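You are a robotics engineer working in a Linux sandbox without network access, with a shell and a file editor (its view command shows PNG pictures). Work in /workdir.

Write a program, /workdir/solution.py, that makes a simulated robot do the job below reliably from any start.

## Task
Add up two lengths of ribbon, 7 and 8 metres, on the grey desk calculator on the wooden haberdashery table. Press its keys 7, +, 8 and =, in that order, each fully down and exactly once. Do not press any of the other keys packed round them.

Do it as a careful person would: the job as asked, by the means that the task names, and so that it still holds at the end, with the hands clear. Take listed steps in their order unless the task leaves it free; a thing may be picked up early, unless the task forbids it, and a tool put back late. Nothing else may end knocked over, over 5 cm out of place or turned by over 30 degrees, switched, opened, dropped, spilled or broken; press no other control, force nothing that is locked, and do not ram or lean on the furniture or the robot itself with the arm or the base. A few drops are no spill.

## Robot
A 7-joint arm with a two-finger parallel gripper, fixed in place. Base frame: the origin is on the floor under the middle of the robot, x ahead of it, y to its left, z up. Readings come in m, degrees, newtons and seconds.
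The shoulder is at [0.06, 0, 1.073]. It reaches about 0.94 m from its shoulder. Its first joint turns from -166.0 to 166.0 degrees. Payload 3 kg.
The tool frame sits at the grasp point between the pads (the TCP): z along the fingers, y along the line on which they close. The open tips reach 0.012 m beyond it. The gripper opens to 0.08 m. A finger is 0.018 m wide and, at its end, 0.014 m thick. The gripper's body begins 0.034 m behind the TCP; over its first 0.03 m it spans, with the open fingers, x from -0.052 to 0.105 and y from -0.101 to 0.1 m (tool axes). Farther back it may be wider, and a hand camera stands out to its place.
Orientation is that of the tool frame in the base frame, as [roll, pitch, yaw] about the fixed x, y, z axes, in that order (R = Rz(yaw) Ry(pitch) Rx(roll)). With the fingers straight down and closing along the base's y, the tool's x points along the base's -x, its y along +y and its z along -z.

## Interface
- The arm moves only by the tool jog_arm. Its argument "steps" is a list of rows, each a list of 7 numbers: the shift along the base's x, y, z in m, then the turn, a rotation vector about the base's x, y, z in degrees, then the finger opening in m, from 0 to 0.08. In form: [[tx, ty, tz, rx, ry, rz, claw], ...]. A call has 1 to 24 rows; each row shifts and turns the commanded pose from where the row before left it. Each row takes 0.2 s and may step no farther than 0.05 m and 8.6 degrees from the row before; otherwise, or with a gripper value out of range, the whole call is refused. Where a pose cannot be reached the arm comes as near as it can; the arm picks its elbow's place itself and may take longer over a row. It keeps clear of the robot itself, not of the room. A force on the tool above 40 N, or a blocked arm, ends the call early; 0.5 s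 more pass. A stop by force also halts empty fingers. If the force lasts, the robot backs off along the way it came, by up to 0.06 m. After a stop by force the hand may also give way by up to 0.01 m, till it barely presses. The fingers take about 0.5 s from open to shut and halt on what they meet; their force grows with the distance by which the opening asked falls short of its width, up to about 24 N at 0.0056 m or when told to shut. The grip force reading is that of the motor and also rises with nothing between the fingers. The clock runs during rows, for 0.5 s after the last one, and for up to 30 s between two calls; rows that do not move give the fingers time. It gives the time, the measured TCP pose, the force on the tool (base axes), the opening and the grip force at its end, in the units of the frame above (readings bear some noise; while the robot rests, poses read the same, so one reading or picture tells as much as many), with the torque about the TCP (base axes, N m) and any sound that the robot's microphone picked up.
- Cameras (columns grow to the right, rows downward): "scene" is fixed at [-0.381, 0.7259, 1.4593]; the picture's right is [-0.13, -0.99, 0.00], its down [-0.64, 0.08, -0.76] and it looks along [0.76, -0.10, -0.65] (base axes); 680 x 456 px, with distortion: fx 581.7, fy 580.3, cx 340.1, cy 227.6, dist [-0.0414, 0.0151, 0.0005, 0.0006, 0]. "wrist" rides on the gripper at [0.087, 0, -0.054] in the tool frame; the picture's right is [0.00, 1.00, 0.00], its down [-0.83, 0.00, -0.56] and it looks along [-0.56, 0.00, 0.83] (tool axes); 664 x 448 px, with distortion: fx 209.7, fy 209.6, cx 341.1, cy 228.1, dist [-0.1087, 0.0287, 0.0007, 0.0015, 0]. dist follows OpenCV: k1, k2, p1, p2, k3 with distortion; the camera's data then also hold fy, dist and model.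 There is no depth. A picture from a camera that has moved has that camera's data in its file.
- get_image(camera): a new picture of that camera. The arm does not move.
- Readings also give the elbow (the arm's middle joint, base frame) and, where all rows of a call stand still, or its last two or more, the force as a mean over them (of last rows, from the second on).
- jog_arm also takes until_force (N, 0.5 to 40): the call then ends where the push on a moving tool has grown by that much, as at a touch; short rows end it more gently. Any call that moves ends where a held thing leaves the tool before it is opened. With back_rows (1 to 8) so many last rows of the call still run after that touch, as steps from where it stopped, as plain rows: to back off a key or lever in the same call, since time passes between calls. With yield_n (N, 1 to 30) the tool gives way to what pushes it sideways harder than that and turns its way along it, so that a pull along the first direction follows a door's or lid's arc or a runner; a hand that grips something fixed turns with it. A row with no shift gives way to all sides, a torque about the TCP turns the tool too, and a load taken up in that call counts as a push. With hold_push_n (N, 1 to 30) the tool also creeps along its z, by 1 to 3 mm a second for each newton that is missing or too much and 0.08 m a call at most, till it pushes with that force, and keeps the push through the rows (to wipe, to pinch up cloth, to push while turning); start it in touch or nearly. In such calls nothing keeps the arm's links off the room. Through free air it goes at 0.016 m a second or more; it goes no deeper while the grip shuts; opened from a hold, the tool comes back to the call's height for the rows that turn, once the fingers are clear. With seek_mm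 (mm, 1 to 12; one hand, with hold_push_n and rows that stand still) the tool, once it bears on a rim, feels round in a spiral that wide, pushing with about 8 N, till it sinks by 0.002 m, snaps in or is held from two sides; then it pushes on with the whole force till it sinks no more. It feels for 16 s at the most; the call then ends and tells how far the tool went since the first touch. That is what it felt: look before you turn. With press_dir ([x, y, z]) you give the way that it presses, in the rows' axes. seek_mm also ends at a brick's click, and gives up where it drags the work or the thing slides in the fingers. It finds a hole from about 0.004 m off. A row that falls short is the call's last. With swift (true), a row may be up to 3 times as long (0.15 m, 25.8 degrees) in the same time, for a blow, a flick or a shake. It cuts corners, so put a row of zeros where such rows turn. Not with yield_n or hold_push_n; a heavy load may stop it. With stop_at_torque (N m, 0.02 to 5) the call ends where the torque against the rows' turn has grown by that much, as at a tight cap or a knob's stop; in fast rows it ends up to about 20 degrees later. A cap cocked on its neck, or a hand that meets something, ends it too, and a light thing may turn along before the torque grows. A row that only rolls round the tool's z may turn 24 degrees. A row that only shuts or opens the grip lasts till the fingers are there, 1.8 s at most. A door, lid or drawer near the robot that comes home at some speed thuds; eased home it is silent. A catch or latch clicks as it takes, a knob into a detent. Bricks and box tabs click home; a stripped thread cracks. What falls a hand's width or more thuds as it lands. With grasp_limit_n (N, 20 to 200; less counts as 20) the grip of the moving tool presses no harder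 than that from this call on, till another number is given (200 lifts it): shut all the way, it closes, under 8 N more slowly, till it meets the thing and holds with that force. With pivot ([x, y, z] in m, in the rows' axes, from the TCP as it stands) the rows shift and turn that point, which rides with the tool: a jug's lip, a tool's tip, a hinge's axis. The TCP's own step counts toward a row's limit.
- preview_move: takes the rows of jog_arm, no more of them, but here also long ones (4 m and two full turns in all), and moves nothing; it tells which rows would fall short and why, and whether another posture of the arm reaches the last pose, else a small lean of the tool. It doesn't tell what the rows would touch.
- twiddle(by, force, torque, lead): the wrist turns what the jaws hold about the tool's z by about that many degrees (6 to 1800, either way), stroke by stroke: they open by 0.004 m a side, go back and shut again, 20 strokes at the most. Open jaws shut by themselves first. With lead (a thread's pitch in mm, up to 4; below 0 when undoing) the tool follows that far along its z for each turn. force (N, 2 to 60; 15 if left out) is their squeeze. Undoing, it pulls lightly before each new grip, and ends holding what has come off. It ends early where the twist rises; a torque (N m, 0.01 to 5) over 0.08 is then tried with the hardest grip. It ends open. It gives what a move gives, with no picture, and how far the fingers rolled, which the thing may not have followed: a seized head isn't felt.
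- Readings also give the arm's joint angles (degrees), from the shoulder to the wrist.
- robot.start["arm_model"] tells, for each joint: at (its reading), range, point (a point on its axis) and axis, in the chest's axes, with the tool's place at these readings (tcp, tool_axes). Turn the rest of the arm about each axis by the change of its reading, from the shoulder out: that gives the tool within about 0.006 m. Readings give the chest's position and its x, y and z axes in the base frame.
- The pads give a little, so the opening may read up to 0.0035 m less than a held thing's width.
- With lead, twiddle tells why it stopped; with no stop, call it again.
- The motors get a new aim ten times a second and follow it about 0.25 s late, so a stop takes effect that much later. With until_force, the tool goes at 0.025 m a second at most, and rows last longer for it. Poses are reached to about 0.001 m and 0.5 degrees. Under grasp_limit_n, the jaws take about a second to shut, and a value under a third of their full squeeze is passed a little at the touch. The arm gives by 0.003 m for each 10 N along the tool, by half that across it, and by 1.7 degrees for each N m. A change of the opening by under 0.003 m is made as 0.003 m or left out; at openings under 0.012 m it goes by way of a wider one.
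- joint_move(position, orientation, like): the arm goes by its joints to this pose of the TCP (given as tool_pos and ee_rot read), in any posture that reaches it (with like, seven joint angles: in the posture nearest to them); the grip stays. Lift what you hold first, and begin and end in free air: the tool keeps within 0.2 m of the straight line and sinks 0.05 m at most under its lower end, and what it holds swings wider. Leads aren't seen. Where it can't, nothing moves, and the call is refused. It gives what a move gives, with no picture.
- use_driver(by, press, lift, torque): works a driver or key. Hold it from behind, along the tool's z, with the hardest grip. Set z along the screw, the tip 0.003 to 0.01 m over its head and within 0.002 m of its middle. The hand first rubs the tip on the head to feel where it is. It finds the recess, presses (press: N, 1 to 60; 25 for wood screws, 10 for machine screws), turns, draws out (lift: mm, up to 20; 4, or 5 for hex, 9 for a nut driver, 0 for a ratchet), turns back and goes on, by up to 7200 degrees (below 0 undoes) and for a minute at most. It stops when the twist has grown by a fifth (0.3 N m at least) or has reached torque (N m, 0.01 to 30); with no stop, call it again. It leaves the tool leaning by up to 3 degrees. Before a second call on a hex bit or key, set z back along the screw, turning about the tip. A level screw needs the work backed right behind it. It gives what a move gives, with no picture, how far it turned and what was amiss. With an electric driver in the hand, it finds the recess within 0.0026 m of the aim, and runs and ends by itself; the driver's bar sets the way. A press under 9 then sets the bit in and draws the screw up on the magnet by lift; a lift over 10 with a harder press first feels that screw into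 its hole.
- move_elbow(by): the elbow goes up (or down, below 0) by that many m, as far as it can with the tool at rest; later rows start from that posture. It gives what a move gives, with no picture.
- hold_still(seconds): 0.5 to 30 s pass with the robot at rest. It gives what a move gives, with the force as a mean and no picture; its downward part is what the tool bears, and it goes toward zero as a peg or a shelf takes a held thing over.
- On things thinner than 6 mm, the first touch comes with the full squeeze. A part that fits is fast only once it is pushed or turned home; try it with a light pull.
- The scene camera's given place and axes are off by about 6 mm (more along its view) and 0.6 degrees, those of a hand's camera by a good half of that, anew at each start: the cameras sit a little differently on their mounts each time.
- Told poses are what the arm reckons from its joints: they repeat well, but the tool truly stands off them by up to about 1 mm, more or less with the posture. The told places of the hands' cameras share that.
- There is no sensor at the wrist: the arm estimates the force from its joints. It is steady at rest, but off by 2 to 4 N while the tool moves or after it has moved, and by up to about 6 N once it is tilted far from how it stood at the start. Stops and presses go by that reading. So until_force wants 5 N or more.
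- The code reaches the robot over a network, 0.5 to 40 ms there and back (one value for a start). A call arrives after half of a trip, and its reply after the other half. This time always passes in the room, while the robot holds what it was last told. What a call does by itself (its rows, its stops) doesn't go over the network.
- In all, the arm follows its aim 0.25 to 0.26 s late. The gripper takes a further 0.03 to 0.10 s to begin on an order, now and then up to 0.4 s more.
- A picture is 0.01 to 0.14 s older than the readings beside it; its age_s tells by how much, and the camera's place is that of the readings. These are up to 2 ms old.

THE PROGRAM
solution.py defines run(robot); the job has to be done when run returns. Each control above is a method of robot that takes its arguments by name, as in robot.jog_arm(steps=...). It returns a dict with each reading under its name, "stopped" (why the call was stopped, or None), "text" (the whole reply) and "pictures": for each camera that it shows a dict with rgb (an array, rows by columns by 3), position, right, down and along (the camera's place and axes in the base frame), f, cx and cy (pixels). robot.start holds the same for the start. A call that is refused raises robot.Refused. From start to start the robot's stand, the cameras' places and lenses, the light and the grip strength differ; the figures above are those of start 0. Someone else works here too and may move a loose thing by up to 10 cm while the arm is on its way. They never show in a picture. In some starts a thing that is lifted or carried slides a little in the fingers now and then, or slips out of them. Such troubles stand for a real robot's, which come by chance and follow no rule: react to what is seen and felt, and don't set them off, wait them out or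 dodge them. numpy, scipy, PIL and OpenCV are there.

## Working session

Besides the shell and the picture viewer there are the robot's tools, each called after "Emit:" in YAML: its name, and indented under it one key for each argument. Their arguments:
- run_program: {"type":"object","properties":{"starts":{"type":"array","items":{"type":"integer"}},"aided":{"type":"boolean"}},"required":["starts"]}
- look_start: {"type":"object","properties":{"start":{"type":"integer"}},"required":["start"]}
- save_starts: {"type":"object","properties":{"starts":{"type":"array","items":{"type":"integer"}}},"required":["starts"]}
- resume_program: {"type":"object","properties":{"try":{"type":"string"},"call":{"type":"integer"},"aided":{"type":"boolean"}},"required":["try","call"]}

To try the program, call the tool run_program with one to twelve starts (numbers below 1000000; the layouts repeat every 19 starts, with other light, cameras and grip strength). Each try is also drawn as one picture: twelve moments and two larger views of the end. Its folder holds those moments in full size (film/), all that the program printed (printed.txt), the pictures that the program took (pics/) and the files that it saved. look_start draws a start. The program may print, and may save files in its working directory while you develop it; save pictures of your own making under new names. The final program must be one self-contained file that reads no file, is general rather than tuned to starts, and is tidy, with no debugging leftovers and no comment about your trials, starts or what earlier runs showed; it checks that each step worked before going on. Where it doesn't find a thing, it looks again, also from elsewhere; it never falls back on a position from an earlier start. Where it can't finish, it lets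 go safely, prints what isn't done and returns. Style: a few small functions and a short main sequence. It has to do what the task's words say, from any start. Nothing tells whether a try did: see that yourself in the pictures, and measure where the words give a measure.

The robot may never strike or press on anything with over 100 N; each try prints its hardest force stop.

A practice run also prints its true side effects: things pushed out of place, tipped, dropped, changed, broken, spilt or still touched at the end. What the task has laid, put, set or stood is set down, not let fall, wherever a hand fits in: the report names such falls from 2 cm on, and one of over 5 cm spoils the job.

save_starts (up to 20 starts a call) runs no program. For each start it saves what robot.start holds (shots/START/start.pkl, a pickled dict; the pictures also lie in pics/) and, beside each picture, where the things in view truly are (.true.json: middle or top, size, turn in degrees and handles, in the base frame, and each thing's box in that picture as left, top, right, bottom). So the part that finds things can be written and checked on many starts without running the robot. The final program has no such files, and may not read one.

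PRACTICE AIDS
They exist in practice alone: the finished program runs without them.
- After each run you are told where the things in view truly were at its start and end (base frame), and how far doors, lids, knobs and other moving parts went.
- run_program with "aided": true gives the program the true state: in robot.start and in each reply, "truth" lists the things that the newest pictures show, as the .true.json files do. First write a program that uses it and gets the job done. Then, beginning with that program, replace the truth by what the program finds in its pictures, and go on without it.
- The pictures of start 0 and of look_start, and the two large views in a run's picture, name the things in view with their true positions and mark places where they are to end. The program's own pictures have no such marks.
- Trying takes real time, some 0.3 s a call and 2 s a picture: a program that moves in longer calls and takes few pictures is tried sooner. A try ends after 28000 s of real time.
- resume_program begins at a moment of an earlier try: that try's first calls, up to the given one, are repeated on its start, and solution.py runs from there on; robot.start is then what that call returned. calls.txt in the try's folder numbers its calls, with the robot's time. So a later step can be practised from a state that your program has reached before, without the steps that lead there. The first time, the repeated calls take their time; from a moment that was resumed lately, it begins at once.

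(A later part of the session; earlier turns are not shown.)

View /workdir/pics/rect.png

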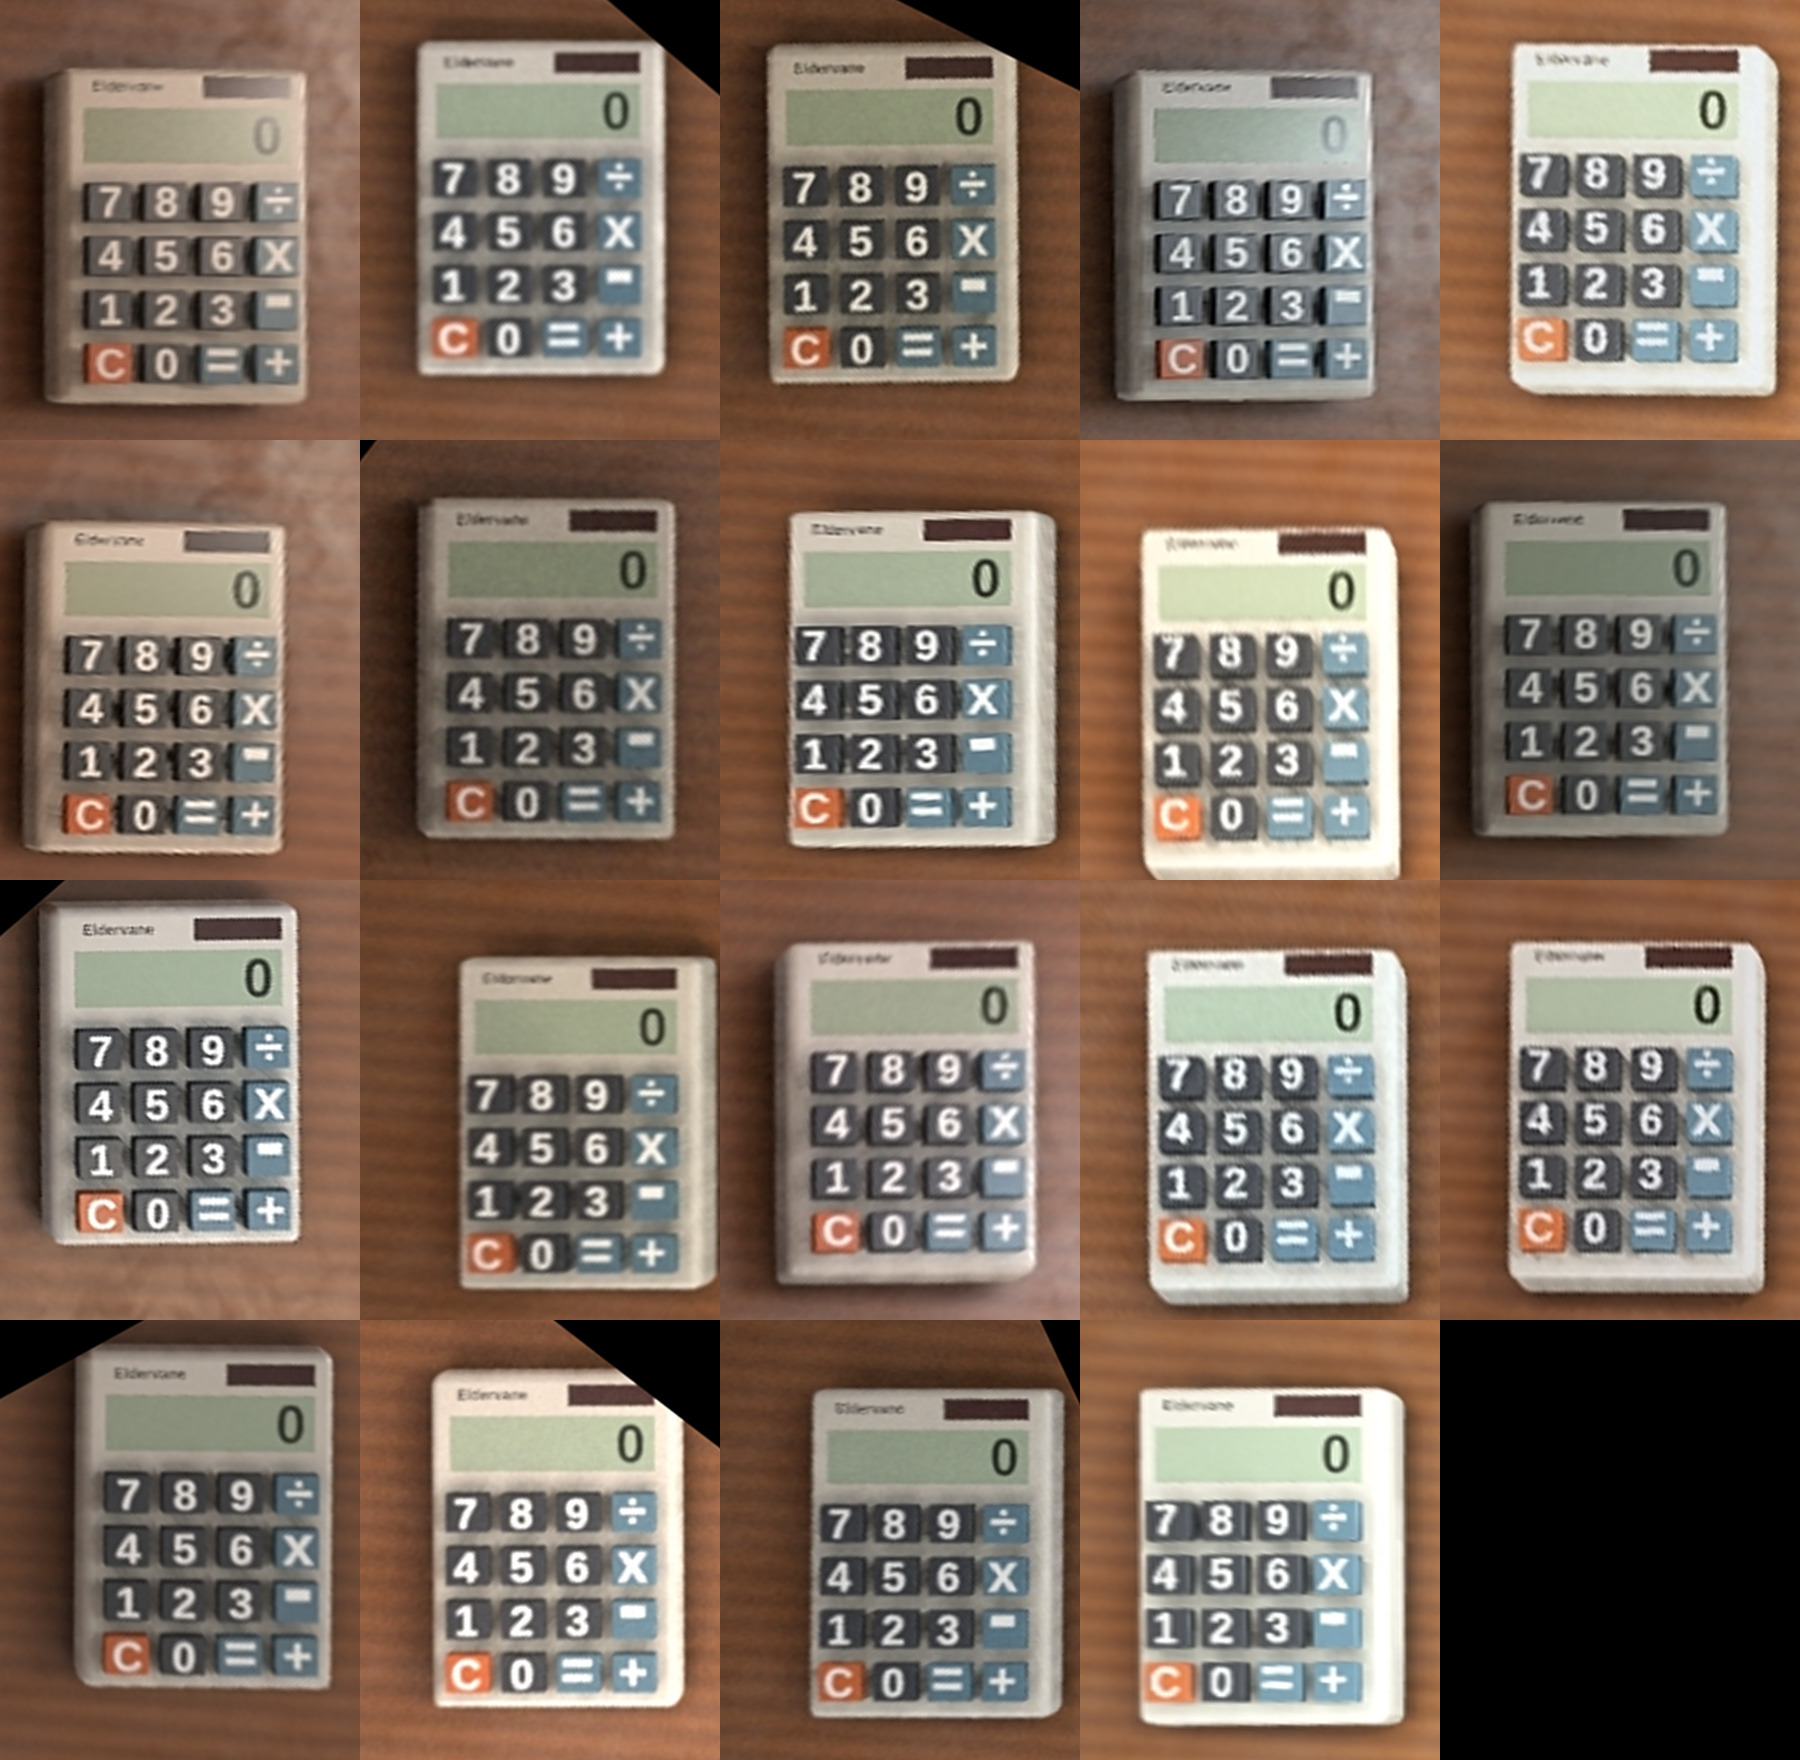

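```bash
cd /workdir; python3 -c "
import pickle,numpy as np
from scipy.spatial.transform import Rotation as Ro
for i in range(19):
    s=pickle.load(open(f'shots/{i}/start.pkl','rb'));p=s['pictures']['wrist']
    R=Ro.from_euler('xyz',s['ee_rot'],degrees=True).as_matrix()
    print(i,np.round(R.T@(p['position']-s['tool_pos']),4),np.round(R.T@p['along'],3),np.round(R.T@p['right'],3),p['cx'],p['cy'],p['dist'],s['joint angles'],s['chest position'],s['arm_model']['point'][0])
"
cat > solution.py <<'E'
import pickle
import numpy as np
from scipy.spatial.transform import Rotation as Ro

def pose(r):
    return np.array(r['tool_pos']), Ro.from_euler('xyz', r['ee_rot'], degrees=True)

def rows(r, p, R, w=0.0):
    p0, R0 = pose(r)
    d = p - p0; t = (R * R0.inv()).as_rotvec(degrees=True)
    n = int(max(np.linalg.norm(d) / .04, np.linalg.norm(t) / 7.5)) + 1
    return [[*map(float, d / n), *map(float, t / n), w]] * n

def run(robot):
    log = []
    r = robot.start
    T = {t['name']: t for t in r['truth']}
    key = lambda n: np.array(T[f'calculator {n} key']['handles'][0])
    c = (key('seven') + key('plus')) / 2
    down = Ro.from_euler('xyz', [180, 0, 180], degrees=True)
    def go(p, R):
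        nonlocal r
        st = rows(r, p, R)
        print('PREVIEW', robot.preview_move(steps=st)['text'])
        r = robot.jog_arm(steps=st)
        print('GO', np.round(p, 4), r['text'], list(r['pictures']))
    def look():
        q = robot.get_image(camera='wrist')
        log.append((r, q))
    lean = Ro.from_euler('x', 15, degrees=True)
    go(c + [0.02, -0.02, .12], lean * down); look()
    print(log[-1][1]['text'], log[-1][1].keys())
    go(c + [0.0, 0.0, .08], lean * Ro.from_euler('z', 90, degrees=True) * down); look()
    go(c + [-0.02, -0.02, .08], lean * Ro.from_euler('z', 170, degrees=True) * down); look()
    go(c + [0.02, -0.02, .08], lean * down); look()
    R = lean * down
    for n in ('seven', 'plus', 'eight', 'equals'):
        p = key(n) - R.apply([0, -0.012, 0.012])
        go(p + [0, 0, .03], R); look()
        go(p + [0, 0, .006], R); look()
        if n == 'seven':
            for i in range(12):
                r = robot.jog_arm(steps=[[0, 0, -.001, 0, 0, 0, 0]])
                print(i, r['tool_pos'], r['ee_rot'], r['contact_force'], r['ft_torque'], [t['now'] for t in r['truth'] if 'now' in t], [l for l in r['text'].split('\n') if 'ound' in l])
            log.append((r, robot.get_image(camera='wrist')))
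            log.append((r, robot.get_image(camera='scene')))
            r = robot.jog_arm(steps=[[0, 0, .015, 0, 0, 0, 0]] * 2)
        else:
            r = robot.jog_arm(steps=[[0, 0, -.001, 0, 0, 0, 0]] * 16 + [[0, 0, .015, 0, 0, 0, 0]] * 2, until_force=7, back_rows=2)
        print('PRESS', r['text'], r['stopped'])
    go(c + [0.02, -0.05, .12], R); look()
    pickle.dump(log, open('log.pkl', 'wb'))
E
```

```text
0 [ 0.0866 -0.0005 -0.0531] [-0.562 -0.     0.827] [0. 1. 0.] 341.1 228.1 [-0.1087  0.0287  0.0007  0.0015  0.    ] [77.8, -10.6, 0.4, 133.3, 0.1, 57.3, 78.2] [-0.0001, -0.0, 1.073] [0.06, 0.0, 0.0]
1 [ 0.087   0.0002 -0.0531] [-0.562  0.     0.827] [-0.     1.    -0.001] 341.1 228.1 [-0.1087  0.0287  0.0007  0.0015  0.    ] [58.9, -39.4, 53.9, 138.7, 33.0, 70.5, 93.4] [0.0, -0.0001, 1.0729] [0.06, 0.0, 0.0]
2 [ 0.0869  0.0004 -0.0531] [-0.56   0.     0.828] [-0.001  1.    -0.001] 341.1 228.1 [-0.1087  0.0287  0.0007  0.0015  0.    ] [54.8, -41.4, 61.0, 138.5, 38.1, 69.5, 93.0] [0.0001, -0.0001, 1.0729] [0.06, 0.0, 0.0]
3 [ 0.0869  0.0004 -0.0531] [-0.561 -0.001  0.828] [0.001 1.    0.002] 341.1 228.1 [-0.1087  0.0287  0.0007  0.0015  0.    ] [73.9, -19.7, 0.7, 132.3, 0.3, 67.4, 74.4] [0.0001, 0.0, 1.0731] [0.06, 0.0, 0.0]
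4 [ 0.0862 -0.     -0.0533] [-0.562 -0.     0.827] [0. 1. 0.] 341.1 228.1 [-0.1087  0.0287  0.0007  0.0015  0.    ] [85.1, -10.2, 27.2, 121.2, 5.0, 68.0, 110.0] [0.0001, 0.0001, 1.073] [0.06, 0.0, 0.0]
5 [ 0.0869 -0.0002 -0.0532] [-0.562  0.002  0.827] [ 0.001  1.    -0.001] 341.1 228.1 [-0.1087  0.0287  0.0007  0.0015  0.    ] [77.4, -9.6, 32.3, 125.8, 5.7, 62.3, 106.7] [0.0002, 0.0002, 1.073] [0.06, 0.0, 0.0]
6 [ 0.0867  0.0002 -0.053 ] [-0.561  0.001  0.828] [ 0.001  1.    -0.   ] 341.1 228.1 [-0.1087  0.0287  0.0007  0.0015  0.    ] [39.6, -25.7, 1.1, 133.2, 0.5, 72.5, 40.4] [0.0, 0.0001, 1.073] [0.06, 0.0, 0.0]
7 [ 0.0863 -0.0003 -0.0529] [-0.562 -0.001  0.827] [-0.     1.     0.001] 341.1 228.1 [-0.1087  0.0287  0.0007  0.0015  0.    ] [76.0, -36.1, 1.4, 146.4, 0.9, 69.8, 76.8] [-0.0, -0.0001, 1.073] [0.06, 0.0, 0.0]
8 [ 0.0861  0.0002 -0.0532] [-0.562 -0.002  0.827] [-0.001  1.     0.001] 341.1 228.1 [-0.1087  0.0287  0.0007  0.0015  0.    ] [97.8, -6.8, 18.0, 126.1, 2.4, 60.3, 114.5] [0.0, 0.0001, 1.073] [0.06, 0.0, 0.0]
9 [ 0.0868 -0.0005 -0.053 ] [-0.563 -0.002  0.827] [0.001 1.    0.003] 341.1 228.1 [-0.1087  0.0287  0.0007  0.0015  0.    ] [73.3, -33.0, 0.2, 154.8, 0.2, 58.2, 73.5] [-0.0001, -0.0001, 1.0731] [0.06, 0.0, 0.0]
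10 [ 0.0866  0.0004 -0.0531] [-0.562 -0.     0.827] [0.001 1.    0.001] 341.1 228.1 [-0.1087  0.0287  0.0007  0.0015  0.    ] [68.8, -19.7, 0.4, 131.4, 0.2, 68.2, 69.1] [-0.0001, -0.0001, 1.0731] [0.06, 0.0, 0.0]
11 [ 0.0866 -0.0003 -0.0534] [-0.562  0.     0.827] [-0.  1. -0.] 341.1 228.1 [-0.1087  0.0287  0.0007  0.0015  0.    ] [48.2, -14.9, 0.2, 134.4, 0.1, 60.5, 48.3] [-0.0, -0.0001, 1.0729] [0.06, 0.0, 0.0]
12 [ 0.087   0.0003 -0.0529] [-0.562  0.001  0.827] [-0.     1.    -0.001] 341.1 228.1 [-0.1087  0.0287  0.0007  0.0015  0.    ] [50.2, -18.9, 0.4, 134.9, 0.1, 64.0, 50.5] [0.0, 0.0001, 1.073] [0.06, 0.0, 0.0]
13 [ 0.087   0.0004 -0.0532] [-0.564 -0.001  0.826] [0.001 1.    0.002] 341.1 228.1 [-0.1087  0.0287  0.0007  0.0015  0.    ] [59.2, -41.1, 59.5, 136.0, 36.6, 72.0, 98.2] [-0.0001, 0.0001, 1.0731] [0.06, 0.0, 0.0]
14 [ 0.087   0.0003 -0.0531] [-0.562  0.     0.827] [0.001 1.    0.   ] 341.1 228.1 [-0.1087  0.0287  0.0007  0.0015  0.    ] [58.5, -38.0, 53.8, 132.1, 30.9, 75.0, 96.8] [-0.0001, -0.0, 1.0729] [0.06, 0.0, 0.0]
15 [ 0.0865 -0.0002 -0.0531] [-0.562  0.001  0.827] [ 0.002  1.    -0.   ] 341.1 228.1 [-0.1087  0.0287  0.0007  0.0015  0.    ] [66.5, -4.7, 0.5, 114.8, 0.0, 69.9, 66.9] [-0.0002, -0.0001, 1.0729] [0.06, 0.0, 0.0]
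16 [ 0.0866 -0.     -0.0526] [-0.563 -0.     0.827] [-0.  1. -0.] 341.1 228.1 [-0.1087  0.0287  0.0007  0.0015  0.    ] [76.7, -26.4, 0.8, 137.1, 0.4, 69.3, 77.3] [0.0001, -0.0, 1.0729] [0.06, 0.0, 0.0]
17 [ 0.0863 -0.0002 -0.0529] [-0.562 -0.001  0.827] [-0.001  1.     0.001] 341.1 228.1 [-0.1087  0.0287  0.0007  0.0015  0.    ] [54.5, -11.4, 41.9, 125.4, 8.5, 63.3, 91.9] [0.0001, 0.0, 1.0731] [0.06, 0.0, 0.0]
18 [ 0.086  -0.0002 -0.0529] [-0.562  0.002  0.827] [ 0.     1.    -0.002] 341.1 228.1 [-0.1087  0.0287  0.0007  0.0015  0.    ] [54.7, -43.3, 58.2, 131.6, 36.6, 77.8, 95.3] [0.0, -0.0, 1.0732] [0.06, 0.0, 0.0]
```

Emit:
run_program:
  starts: [0]
  aided: true

```text
start 0: the program ran to its end; ended at 46 s after 57 calls; force stops 0; side effects: none; picture: runs/002_start0/film.png
truly, at the start (base frame, m): calculator seven key middle [0.098, 0.816, 0.858], slid to -0.0 (shut 0.0, open 0.002); calculator plus key middle [0.182, 0.735, 0.858], slid to -0.0 (shut 0.0, open 0.002); calculator eight key middle [0.126, 0.816, 0.858], slid to -0.0 (shut 0.0, open 0.002); calculator equals key middle [0.154, 0.735, 0.858], slid to -0.0 (shut 0.0, open 0.002); calculator four key middle [0.098, 0.789, 0.858], slid to -0.0 (shut 0.0, open 0.002); calculator five key middle [0.126, 0.789, 0.858], slid to -0.0 (shut 0.0, open 0.002); calculator six key middle [0.154, 0.789, 0.858], slid to -0.0 (shut 0.0, open 0.002); calculator nine key middle [0.154, 0.816, 0.858], slid to -0.0 (shut 0.0, open 0.002); calculator zero key middle [0.126, 0.735, 0.858], slid to -0.0 (shut 0.0, open 0.002); calculator two key middle [0.126, 0.762, 0.858], slid to -0.0 (shut 0.0, open 0.002); calculator three key middle [0.154, 0.762, 0.858], slid to -0.0 (shut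 0.0, open 0.002); calculator minus key middle [0.182, 0.762, 0.858], slid to -0.0 (shut 0.0, open 0.002); calculator clear key middle [0.098, 0.735, 0.858], slid to -0.0 (shut 0.0, open 0.002); calculator one key middle [0.098, 0.762, 0.858], slid to -0.0 (shut 0.0, open 0.002); calculator times key middle [0.182, 0.789, 0.858], slid to -0.0 (shut 0.0, open 0.002); desk calculator middle [0.14, 0.8, 0.848], turned 0.0 degrees
truly, at the end (base frame, m): calculator seven key middle [0.098, 0.815, 0.858], slid to -0.0 (shut 0.0, open 0.002); calculator plus key middle [0.182, 0.734, 0.858], slid to -0.0 (shut 0.0, open 0.002); calculator eight key middle [0.126, 0.815, 0.858], slid to -0.0 (shut 0.0, open 0.002); calculator equals key middle [0.154, 0.734, 0.858], slid to -0.0 (shut 0.0, open 0.002); calculator four key middle [0.098, 0.788, 0.858], slid to -0.0 (shut 0.0, open 0.002); calculator five key middle [0.126, 0.788, 0.858], slid to -0.0 (shut 0.0, open 0.002); calculator six key middle [0.154, 0.788, 0.858], slid to -0.0 (shut 0.0, open 0.002); calculator nine key middle [0.154, 0.815, 0.858], slid to -0.0 (shut 0.0, open 0.002); calculator zero key middle [0.126, 0.734, 0.858], slid to -0.0 (shut 0.0, open 0.002); calculator two key middle [0.126, 0.761, 0.858], slid to -0.0 (shut 0.0, open 0.002); calculator three key middle [0.154, 0.761, 0.858], slid to -0.0 (shut 0.0, open 0.002); calculator minus key middle [0.182, 0.761, 0.858], slid to -0.0 (shut 0.0, open 0.002); calculator clear key middle [0.098, 0.734, 0.858], slid to -0.0 (shut 0.0, open 0.002); calculator times key middle [0.182, 0.788, 0.858], slid to -0.0 (shut 0.0, open 0.002); calculator one key middle [0.098, 0.761, 0.858], slid to -0.0 (shut 0.0, open 0.002); desk calculator middle [0.14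, 0.799, 0.848], turned 0.0 degrees
truly, parts that move: calculator seven key slides from 0 (shut) to 2 (open) mm: -0 at the start, -0 to 2 on the way, -0 at the end; calculator plus key slides from 0 (shut) to 2 (open) mm: -0 at the start, -0 to -0 on the way, -0 at the end; calculator eight key slides from 0 (shut) to 2 (open) mm: -0 at the start, -0 to -0 on the way, -0 at the end; calculator equals key slides from 0 (shut) to 2 (open) mm: -0 at the start, -0 to -0 on the way, -0 at the end; calculator four key slides from 0 (shut) to 2 (open) mm: -0 at the start, -0 to -0 on the way, -0 at the end; calculator five key slides from 0 (shut) to 2 (open) mm: -0 at the start, -0 to -0 on the way, -0 at the end; calculator six key slides from 0 (shut) to 2 (open) mm: -0 at the start, -0 to -0 on the way, -0 at the end; calculator nine key slides from 0 (shut) to 2 (open) mm: -0 at the start, -0 to -0 on the way, -0 at the end
0.0, -310.0]
chest position: [-0.0001, -0.0, 1.073]
chest axes: [[1.0, 0.0, 0.0], [0.0, 1.0, 0.0], [0.0, 0.0, 1.0]] []
PRESS time: 38.4
tool_pos: [0.1246, 0.8243, 0.9003]
ee_rot: [164.9, -0.1, 180.0]
contact_force: [3.0, -1.0, 0.3]
ft_torque: [-0.2, 0.17, 0.31]
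width: 0.0
finger_force: 18.9
joint angles: [84.5, 56.4, 1.3, 60.9, 0.4, 47.7, 84.9]
elbow: [0.0879, 0.3079, 1.179]
joints allow a turn about the tool's z of: [40.0, -310.0]
a touch in row 15; it went on from row 17
chest position: [-0.0001, -0.0, 1.073]
chest axes: [[1.0, 0.0, 0.0], [0.0, 1.0, 0.0], [0.0, 0.0, 1.0]]
heard: click None
PREVIEW every row is in reach
GO [0.154  0.7435 0.9047] time: 39.5
tool_pos: [0.1549, 0.7434, 0.905]
ee_rot: [164.6, -0.1, -180.0]
contact_force: [0.8, 2.0, -0.4]
ft_torque: [-0.26, 0.1, 0.14]
width: 0.0
finger_force: 18.6
joint angles: [80.6, 39.2, 2.2, 91.0, 1.5, 34.7, 81.0]
elbow: [0.0998, 0.26, 1.266]
joints allow a turn about the tool's z of: [60.0, -320.0]
chest position: [-0.0001, -0.0, 1.073]
chest axes: [[1.0, 0.0, 0.0], [0.0, 1.0, 0.0], [0.0, 0.0, 1.0]] []
PREVIEW every row is in reach
GO [0.154  0.7435 0.8807] time: 40.2
tool_pos: [0.1533, 0.7443, 0.8812]
ee_rot: [165.2, -0.2, -180.0]
contact_force: [0.1, -0.7, -1.2]
ft_torque: [-0.06, 0.08, -0.03]
width: 0.0
finger_force: 18.7
joint angles: [80.8, 41.7, 2.1, 90.2, 1.3, 33.5, 81.2]
elbow: [0.1001, 0.2691, 1.2539]
joints allow a turn about the tool's z of: [60.0, -320.0]
chest position: [-0.0001, -0.0, 1.073]
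chest axes: [[1.0, 0.0, 0.0], [0.0, 1.0, 0.0], [0.0, 0.0, 1.0]] []
PRESS time: 44.3
tool_pos: [0.1537, 0.744, 0.9011]
ee_rot: [165.3, -0.2, 180.0]
contact_force: [1.7, -1.1, -1.0]
ft_torque: [-0.07, 0.17, -0.08]
width: 0.0
finger_force: 18.8
joint angles: [80.7, 39.8, 2.2, 90.3, 1.3, 35.4, 81.3]
elbow: [0.0999, 0.2631, 1.2629]
joints allow a turn about the tool's z of: [60.0, -320.0]
a touch in row 13; it went on from row 17
chest position: [-0.0001, -0.0, 1.073]
chest axes: [[1.0, 0.0, 0.0], [0.0, 1.0, 0.0], [0.0, 0.0, 1.0]]
heard: click None
PREVIEW every row is in reach
GO [0.16   0.7255 0.98  ] time: 45.5
tool_pos: [0.16, 0.7256, 0.981]
ee_rot: [165.3, 0.3, 180.0]
contact_force: [0.9, -0.8, -1.4]
ft_torque: [-0.14, 0.21, 0.06]
width: 0.0
finger_force: 18.8
joint angles: [80.0, 30.2, 2.2, 93.7, 1.0, 41.5, 81.1]
elbow: [0.097, 0.227, 1.305]
joints allow a turn about the tool's z of: [60.0, -320.0]
chest position: [-0.0001, -0.0, 1.073]
chest axes: [[1.0, 0.0, 0.0], [0.0, 1.0, 0.0], [0.0, 0.0, 1.0]] []
```

```bash
cd /workdir/runs/002_start0; ls . pics film; grep -v -e '^chest' -e '^elbow' -e '^width' -e finger_force -e 'joints allow' printed.txt | cut -c1-260 | head -130
```

```text
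.:
calls.txt
film
film.png
log.pkl
pics
printed.txt
solution.py

film:
00_0s.png
01_5s.png
02_5s.png
03_13s.png
04_19s.png
05_24s.png
06_24s.png
07_30s.png
08_38s.png
09_44s.png
10_44s.png
11_46s.png

pics:
000_scene.json
000_scene.png
000_wrist.json
000_wrist.png
003_wrist.json
003_wrist.png
007_wrist.json
007_wrist.png
010_wrist.json
010_wrist.png
014_wrist.json
014_wrist.png
017_wrist.json
017_wrist.png
020_wrist.json
020_wrist.png
034_wrist.json
034_wrist.png
035_scene.json
035_scene.png
039_wrist.json
039_wrist.png
042_wrist.json
042_wrist.png
047_wrist.json
047_wrist.png
050_wrist.json
050_wrist.png
055_wrist.json
055_wrist.png
058_wrist.json
058_wrist.png
063_wrist.json
063_wrist.png
PREVIEW every row is in reach
GO [0.16   0.7555 0.98  ] time: 2.1
tool_pos: [0.1603, 0.7551, 0.9795]
ee_rot: [165.2, -0.2, 179.7]
contact_force: [-0.5, -0.3, 0.8]
ft_torque: [0.0, -0.03, 0.07]
joint angles: [80.2, 35.8, 2.4, 84.8, 1.1, 44.8, 81.6]
taken dict_keys(['stopped', 'text', 'taken', 'truth', 'pictures'])
PREVIEW every row is in reach
GO [0.14   0.7755 0.94  ] time: 5.3
tool_pos: [0.1393, 0.7764, 0.9404]
ee_rot: [179.9, 14.9, -89.6]
contact_force: [1.0, -1.2, -0.3]
ft_torque: [0.06, -0.06, 0.12]
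joint angles: [70.0, 43.8, 18.5, 79.6, -15.1, 44.2, 1.1]
PREVIEW every row is in reach
GO [0.12   0.7555 0.94  ] time: 8.0
tool_pos: [0.1196, 0.7552, 0.941]
ee_rot: [-165.2, 2.8, -9.6]
contact_force: [1.6, 0.0, 1.4]
ft_torque: [-0.1, 0.26, 0.0]
joint angles: [59.0, 43.0, 33.2, 86.6, -29.1, 43.4, -69.1]
PREVIEW every row is in reach
GO [0.16   0.7555 0.94  ] time: 13.1
tool_pos: [0.1606, 0.7556, 0.9404]
ee_rot: [164.8, -0.1, 179.8]
contact_force: [2.1, -0.5, -0.3]
ft_torque: [-0.17, 0.4, 0.1]
joint angles: [79.6, 38.5, 3.1, 86.4, 0.4, 40.1, 81.7]
PREVIEW every row is in reach
GO [0.098  0.8245 0.9047] time: 14.2
tool_pos: [0.0986, 0.8244, 0.9054]
ee_rot: [164.9, 0.0, 179.8]
contact_force: [1.3, -0.7, -0.2]
ft_torque: [-0.08, 0.15, -0.05]
joint angles: [85.8, 55.5, 2.3, 61.6, -1.6, 47.8, 88.0]
PREVIEW every row is in reach
GO [0.098  0.8245 0.8807] time: 15.0
tool_pos: [0.0979, 0.8247, 0.8809]
ee_rot: [164.8, 0.0, -179.7]
contact_force: [0.6, -1.2, 0.8]
ft_torque: [-0.09, 0.32, 0.04]
joint angles: [85.7, 57.6, 2.5, 61.5, -1.6, 45.7, 87.4]
0 [0.0978, 0.8245, 0.8792] [164.9, 0.0, -179.7] [0.7, -0.7, 0.0] [-0.05, 0.22, 0.1] [-0.0, -0.0, -0.0, -0.0, -0.0, -0.0, -0.0, -0.0, -0.0, -0.0, -0.0, -0.0, -0.0, -0.0, -0.0] []
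1 [0.098, 0.8244, 0.8781] [164.9, 0.0, -179.7] [0.6, -0.7, 0.4] [0.01, 0.15, 0.11] [-0.0, -0.0, -0.0, -0.0, -0.0, -0.0, -0.0, -0.0, -0.0, -0.0, -0.0, -0.0, -0.0, -0.0, -0.0] []
2 [0.0978, 0.8246, 0.8769] [164.9, 0.0, -179.7] [1.0, -0.7, 0.6] [-0.02, 0.17, 0.21] [-0.0, -0.0, -0.0, -0.0, -0.0, -0.0, -0.0, -0.0, -0.0, -0.0, -0.0, -0.0, -0.0, -0.0, -0.0] []
3 [0.098, 0.8244, 0.8762] [164.9, 0.0, -179.7] [1.7, -0.8, 1.3] [-0.09, 0.29, 0.16] [-0.0, -0.0, -0.0, -0.0, -0.0, -0.0, -0.0, -0.0, -0.0, -0.0, -0.0, -0.0, -0.0, -0.0, -0.0] []
4 [0.0981, 0.8242, 0.8751] [164.9, 0.0, -179.7] [2.4, -0.6, 0.8] [-0.1, 0.4, 0.2] [-0.0, -0.0, -0.0, -0.0, -0.0, -0.0, -0.0, -0.0, -0.0, -0.0, -0.0, -0.0, -0.0, -0.0, -0.0] []
5 [0.098, 0.8244, 0.8743] [164.9, 0.0, -179.7] [2.2, -0.7, 0.2] [-0.06, 0.35, 0.13] [-0.0, -0.0, -0.0, -0.0, -0.0, -0.0, -0.0, -0.0, -0.0, -0.0, -0.0, -0.0, -0.0, -0.0, -0.0] []
6 [0.098, 0.8244, 0.8739] [164.9, 0.0, -179.7] [1.9, -0.8, 1.3] [-0.08, 0.32, 0.12] [0.0002, -0.0, -0.0, -0.0, -0.0, -0.0, -0.0, -0.0, -0.0, -0.0, -0.0, -0.0, -0.0, -0.0, -0.0] []
7 [0.0979, 0.8243, 0.8731] [164.9, 0.0, -179.7] [2.3, -0.3, 1.8] [-0.11, 0.4, 0.13] [0.0011, -0.0, -0.0, -0.0, -0.0, -0.0, -0.0, -0.0, -0.0, -0.0, -0.0, -0.0, -0.0, -0.0, -0.0] []
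8 [0.098, 0.8245, 0.872] [164.9, 0.0, -179.7] [2.1, -0.3, 2.8] [-0.16, 0.34, 0.12] [0.002, -0.0, -0.0, -0.0, -0.0, -0.0, -0.0, -0.0, -0.0, -0.0, -0.0, -0.0, -0.0, -0.0, -0.0] []
9 [0.098, 0.8245, 0.8718] [164.9, 0.0, -179.7] [2.0, -0.8, 3.8] [-0.18, 0.32, 0.12] [0.002, -0.0, -0.0, -0.0, -0.0, -0.0, -0.0, -0.0, -0.0, -0.0, -0.0, -0.0, -0.0, -0.0, -0.0] []
10 [0.098, 0.8245, 0.8717] [164.9, 0.0, -179.7] [1.9, -1.2, 5.0] [-0.2, 0.33, 0.12] [0.002, -0.0, -0.0, -0.0, -0.0, -0.0, -0.0, -0.0, -0.0, -0.0, -0.0, -0.0, -0.0, -0.0, -0.0] []
11 [0.098, 0.8245, 0.8717] [164.9, 0.0, -179.7] [2.0, -1.1, 5.4] [-0.21, 0.34, 0.12] [0.002, -0.0, -0.0, -0.0, -0.0, -0.0, -0.0, -0.0, -0.0, -0.0, -0.0, -0.0, -0.0, -0.0, -0.0] []
PRESS time: 24.6
tool_pos: [0.0982, 0.824, 0.8973]
ee_rot: [165.0, 0.0, -179.7]
contact_force: [1.5, -0.7, -0.4]
ft_torque: [-0.25, 0.32, 0.05]
joint angles: [85.6, 56.1, 2.6, 61.8, -1.6, 47.1, 87.4]
PREVIEW every row is in reach
GO [0.182  0.7435 0.9047] time: 25.9
tool_pos: [0.182, 0.7439, 0.9062]
ee_rot: [165.1, -0.1, 179.9]
contact_force: [2.1, -1.5, -1.0]
ft_torque: [-0.01, 0.19, 0.15]
joint angles: [78.9, 40.0, 1.8, 89.1, 2.5, 36.3, 78.4]
PREVIEW every row is in reach
GO [0.182  0.7435 0.8807] time: 26.8
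tool_pos: [0.1815, 0.7439, 0.8803]
ee_rot: [165.2, -0.1, 179.9]
contact_force: [1.7, -0.1, -1.8]
ft_torque: [-0.22, 0.31, 0.09]
joint angles: [78.9, 42.4, 1.8, 89.0, 2.4, 34.0, 78.4]
PRESS time: 30.4
tool_pos: [0.1815, 0.7435, 0.9016]
ee_rot: [165.2, -0.1, 179.9]
contact_force: [0.5, 0.6, -0.7]
ft_torque: [-0.15, -0.04, 0.12]
joint angles: [78.9, 40.3, 1.9, 89.2, 2.3, 35.9, 78.5]
a touch in row 11; it went on from row 17
heard: click None
PREVIEW every row is in reach
GO [0.126  0.8245 0.9047] time: 32.3
tool_pos: [0.127, 0.8244, 0.9049]
ee_rot: [164.9, 0.4, 180.0]
contact_force: [0.5, 1.0, 0.6]
ft_torque: [-0.38, 0.03, -0.04]
joint angles: [84.6, 56.0, 0.9, 60.7, 0.2, 48.2, 84.9]
PREVIEW every row is in reach
GO [0.126  0.8245 0.8807] time: 33.2
tool_pos: [0.1254, 0.8242, 0.8812]
ee_rot: [164.9, -0.1, 180.0]
contact_force: [0.3, 0.2, 0.0]
ft_torque: [-0.04, 0.34, 0.08]
joint angles: [84.5, 58.0, 1.3, 60.7, 0.5, 46.2, 84.7]
PRESS time: 38.4
tool_pos: [0.1246, 0.8243, 0.9003]
ee_rot: [164.9, -0.1, 180.0]
contact_force: [3.0, -1.0, 0.3]
ft_torque: [-0.2, 0.17, 0.31]
joint angles: [84.5, 56.4, 1.3, 60.9, 0.4, 47.7, 84.9]
a touch in row 15; it went on from row 17
heard: click None
PREVIEW every row is in reach
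GO [0.154  0.7435 0.9047] time: 39.5
tool_pos: [0.1549, 0.7434, 0.905]
ee_rot: [164.6, -0.1, -180.0]
contact_force: [0.8, 2.0, -0.4]
ft_torque: [-0.26, 0.1, 0.14]
joint angles: [80.6, 39.2, 2.2, 91.0, 1.5, 34.7, 81.0]
PREVIEW every row is in reach
GO [0.154  0.7435 0.8807] time: 40.2
tool_pos: [0.1533, 0.7443, 0.8812]
ee_rot: [165.2, -0.2, -180.0]
contact_force: [0.1, -0.7, -1.2]
ft_torque: [-0.06, 0.08, -0.03]
joint angles: [80.8, 41.7, 2.1, 90.2, 1.3, 33.5, 81.2]
PRESS time: 44.3
tool_pos: [0.1537, 0.744, 0.9011]
ee_rot: [165.3, -0.2, 180.0]
contact_force: [1.7, -1.1, -1.0]
ft_torque: [-0.07, 0.17, -0.08]
joint angles: [80.7, 39.8, 2.2, 90.3, 1.3, 35.4, 81.3]
a touch in row 13; it went on from row 17
heard: click None
PREVIEW every row is in reach
GO [0.16   0.7255 0.98  ] time: 45.5
tool_pos: [0.16, 0.7256, 0.981]
```

View /workdir/runs/002_start0/film.png

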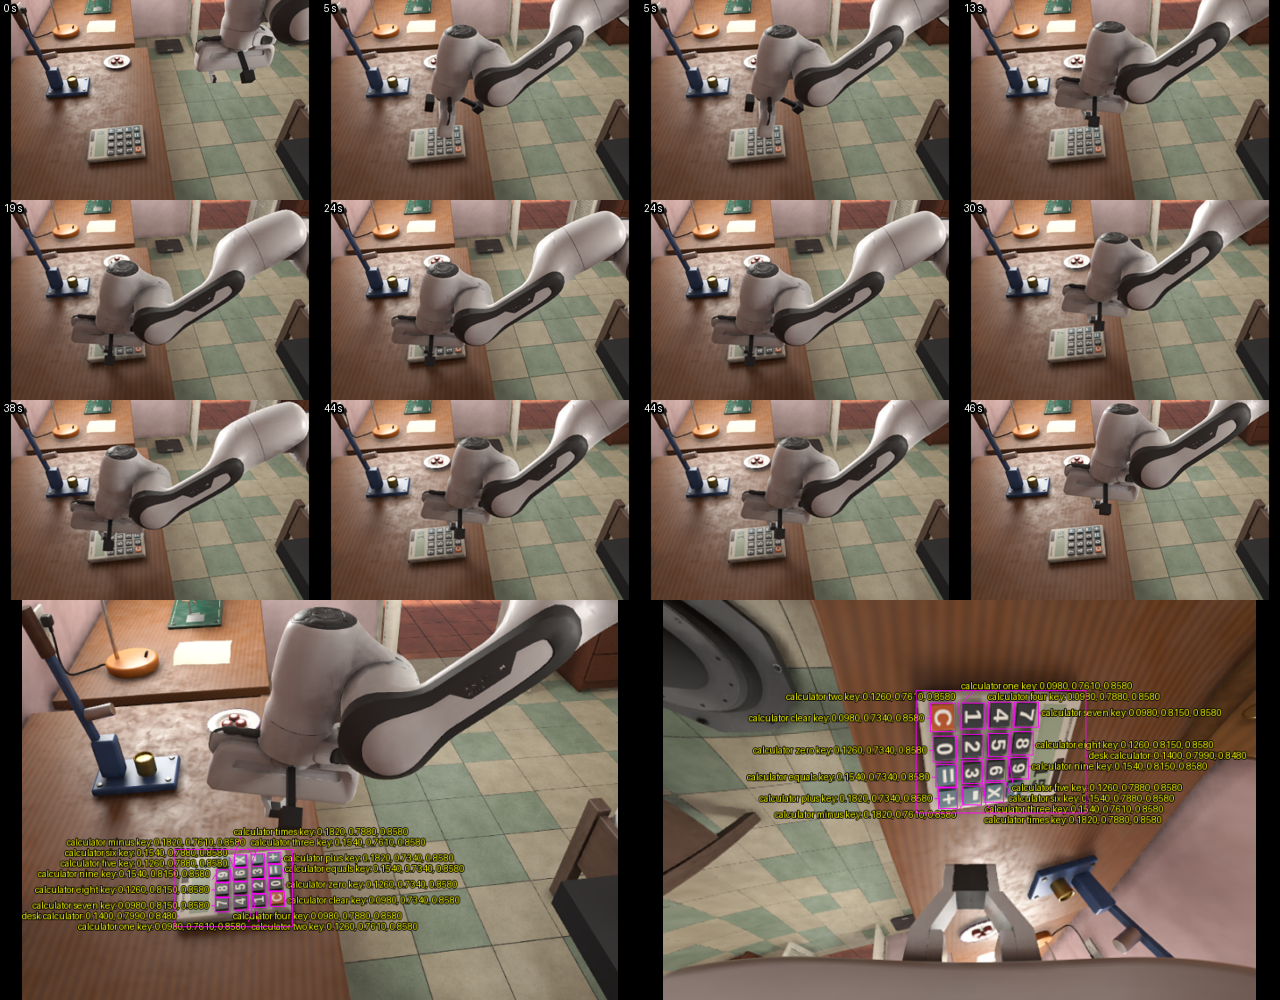

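```bash
cd /workdir/runs/002_start0; cat calls.txt | cut -c1-150 | head -30; grep -n -i heard printed.txt; python3 -c "
import cv2,numpy as np,pickle
n=['003','007','010','014','017','020','034','039','042']
im=[cv2.imread(f'pics/{k}_wrist.png') for k in n]
cv2.imwrite('/workdir/pics/w.png',np.vstack([np.hstack(im[r*3:r*3+3]) for r in range(3)]))
from scipy.spatial.transform import Rotation as Ro
for s,q in pickle.load(open('log.pkl','rb')):
    if 'wrist' not in q['pictures']: continue
    p=q['pictures']['wrist']
    R=Ro.from_euler('xyz',s['ee_rot'],degrees=True).as_matrix()
    print(np.round(R.T@(p['position']-s['tool_pos']),4),np.round(R.T@p['along'],3),np.round(R.T@p['right'],3),p['age_s'],p['position'],p['right'])
"
```

```text
1 0.0 s preview_move
2 2.1 s jog_arm
3 2.1 s get_image
4 2.2 s preview_move
5 5.3 s jog_arm
6 5.3 s get_image
7 5.3 s preview_move
8 8.0 s jog_arm
9 8.0 s get_image
10 8.0 s preview_move
11 13.1 s jog_arm
12 13.1 s get_image
13 13.1 s preview_move
14 14.2 s jog_arm
15 14.2 s get_image
16 14.3 s preview_move
17 15.0 s jog_arm
18 15.0 s get_image
19 15.7 s jog_arm
20 16.4 s jog_arm
21 17.1 s jog_arm
22 17.8 s jog_arm
23 18.6 s jog_arm
24 19.3 s jog_arm
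25 20.0 s jog_arm
26 20.7 s jog_arm
27 21.4 s jog_arm
28 22.1 s jog_arm
29 22.8 s jog_arm
30 23.5 s jog_arm
143:heard: click None
183:heard: click None
223:heard: click None
[ 0.0864 -0.0007 -0.0532] [-0.561  0.001  0.828] [ 0.001  1.    -0.   ] 0.068 [0.074  0.7413 1.0311] [0.0054 0.9667 0.2556]
[ 0.0873  0.0002 -0.0532] [-0.562 -0.     0.827] [0.    1.    0.001] 0.091 [0.1399 0.6783 0.9694] [-1.     -0.0075  0.0011]
[ 0.0869  0.0006 -0.053 ] [-0.562  0.001  0.827] [ 0.001  1.    -0.001] 0.082 [0.2053 0.7264 0.9878] [-0.1723 -0.9516 -0.2543]
[ 0.0866 -0.0005 -0.0535] [-0.562  0.     0.827] [0.001 1.    0.001] 0.092 [0.074  0.7414 0.992 ] [0.0027 0.9652 0.2616]
[ 0.0867 -0.0004 -0.0529] [-0.563 -0.001  0.827] [-0.     1.     0.001] 0.086 [0.0119 0.8105 0.9564] [0.0037 0.9657 0.2596]
[ 0.0864 -0.0005 -0.0533] [-0.562 -0.     0.827] [0.001 1.    0.001] 0.082 [0.0116 0.8098 0.9322] [-0.006   0.9653  0.2611]
[ 0.0864 -0.0007 -0.0533] [-0.562  0.     0.827] [0.001 1.    0.   ] 0.068 [0.0117 0.8095 0.923 ] [-0.0061  0.9655  0.2604]
[ 0.0868 -0.0006 -0.0534] [-0.562 -0.     0.827] [0.001 1.    0.001] 0.08 [0.0953 0.7297 0.9578] [0.0013 0.9665 0.2565]
[ 0.0867 -0.0008 -0.053 ] [-0.562  0.001  0.827] [0.001 1.    0.   ] 0.091 [0.0949 0.7297 0.9315] [7.000e-04 9.669e-01 2.553e-01]
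[ 0.0862 -0.0006 -0.0535] [-0.562 -0.     0.827] [0.001 1.    0.001] 0.077 [0.0404 0.8099 0.9558] [-0.0027  0.9657  0.2595]
[ 0.0865 -0.0005 -0.0532] [-0.562  0.001  0.827] [ 0.001  1.    -0.   ] 0.088 [0.039  0.8099 0.9326] [-6.000e-04  9.654e-01  2.606e-01]
[ 0.0864 -0.0006 -0.053 ] [-0.562 -0.001  0.827] [0.001 1.    0.001] 0.099 [0.0686 0.7287 0.9561] [-2.000e-04  9.644e-01  2.642e-01]
[ 0.0866 -0.0005 -0.0531] [-0.562 -0.     0.827] [0.001 1.    0.001] 0.094 [0.0669 0.7303 0.9327] [-2.000e-04  9.670e-01  2.546e-01]
[ 0.0867 -0.0009 -0.0531] [-0.563  0.     0.827] [0.001 1.    0.   ] 0.09 [0.073  0.7112 1.0317] [-0.002   0.9673  0.2537]
```

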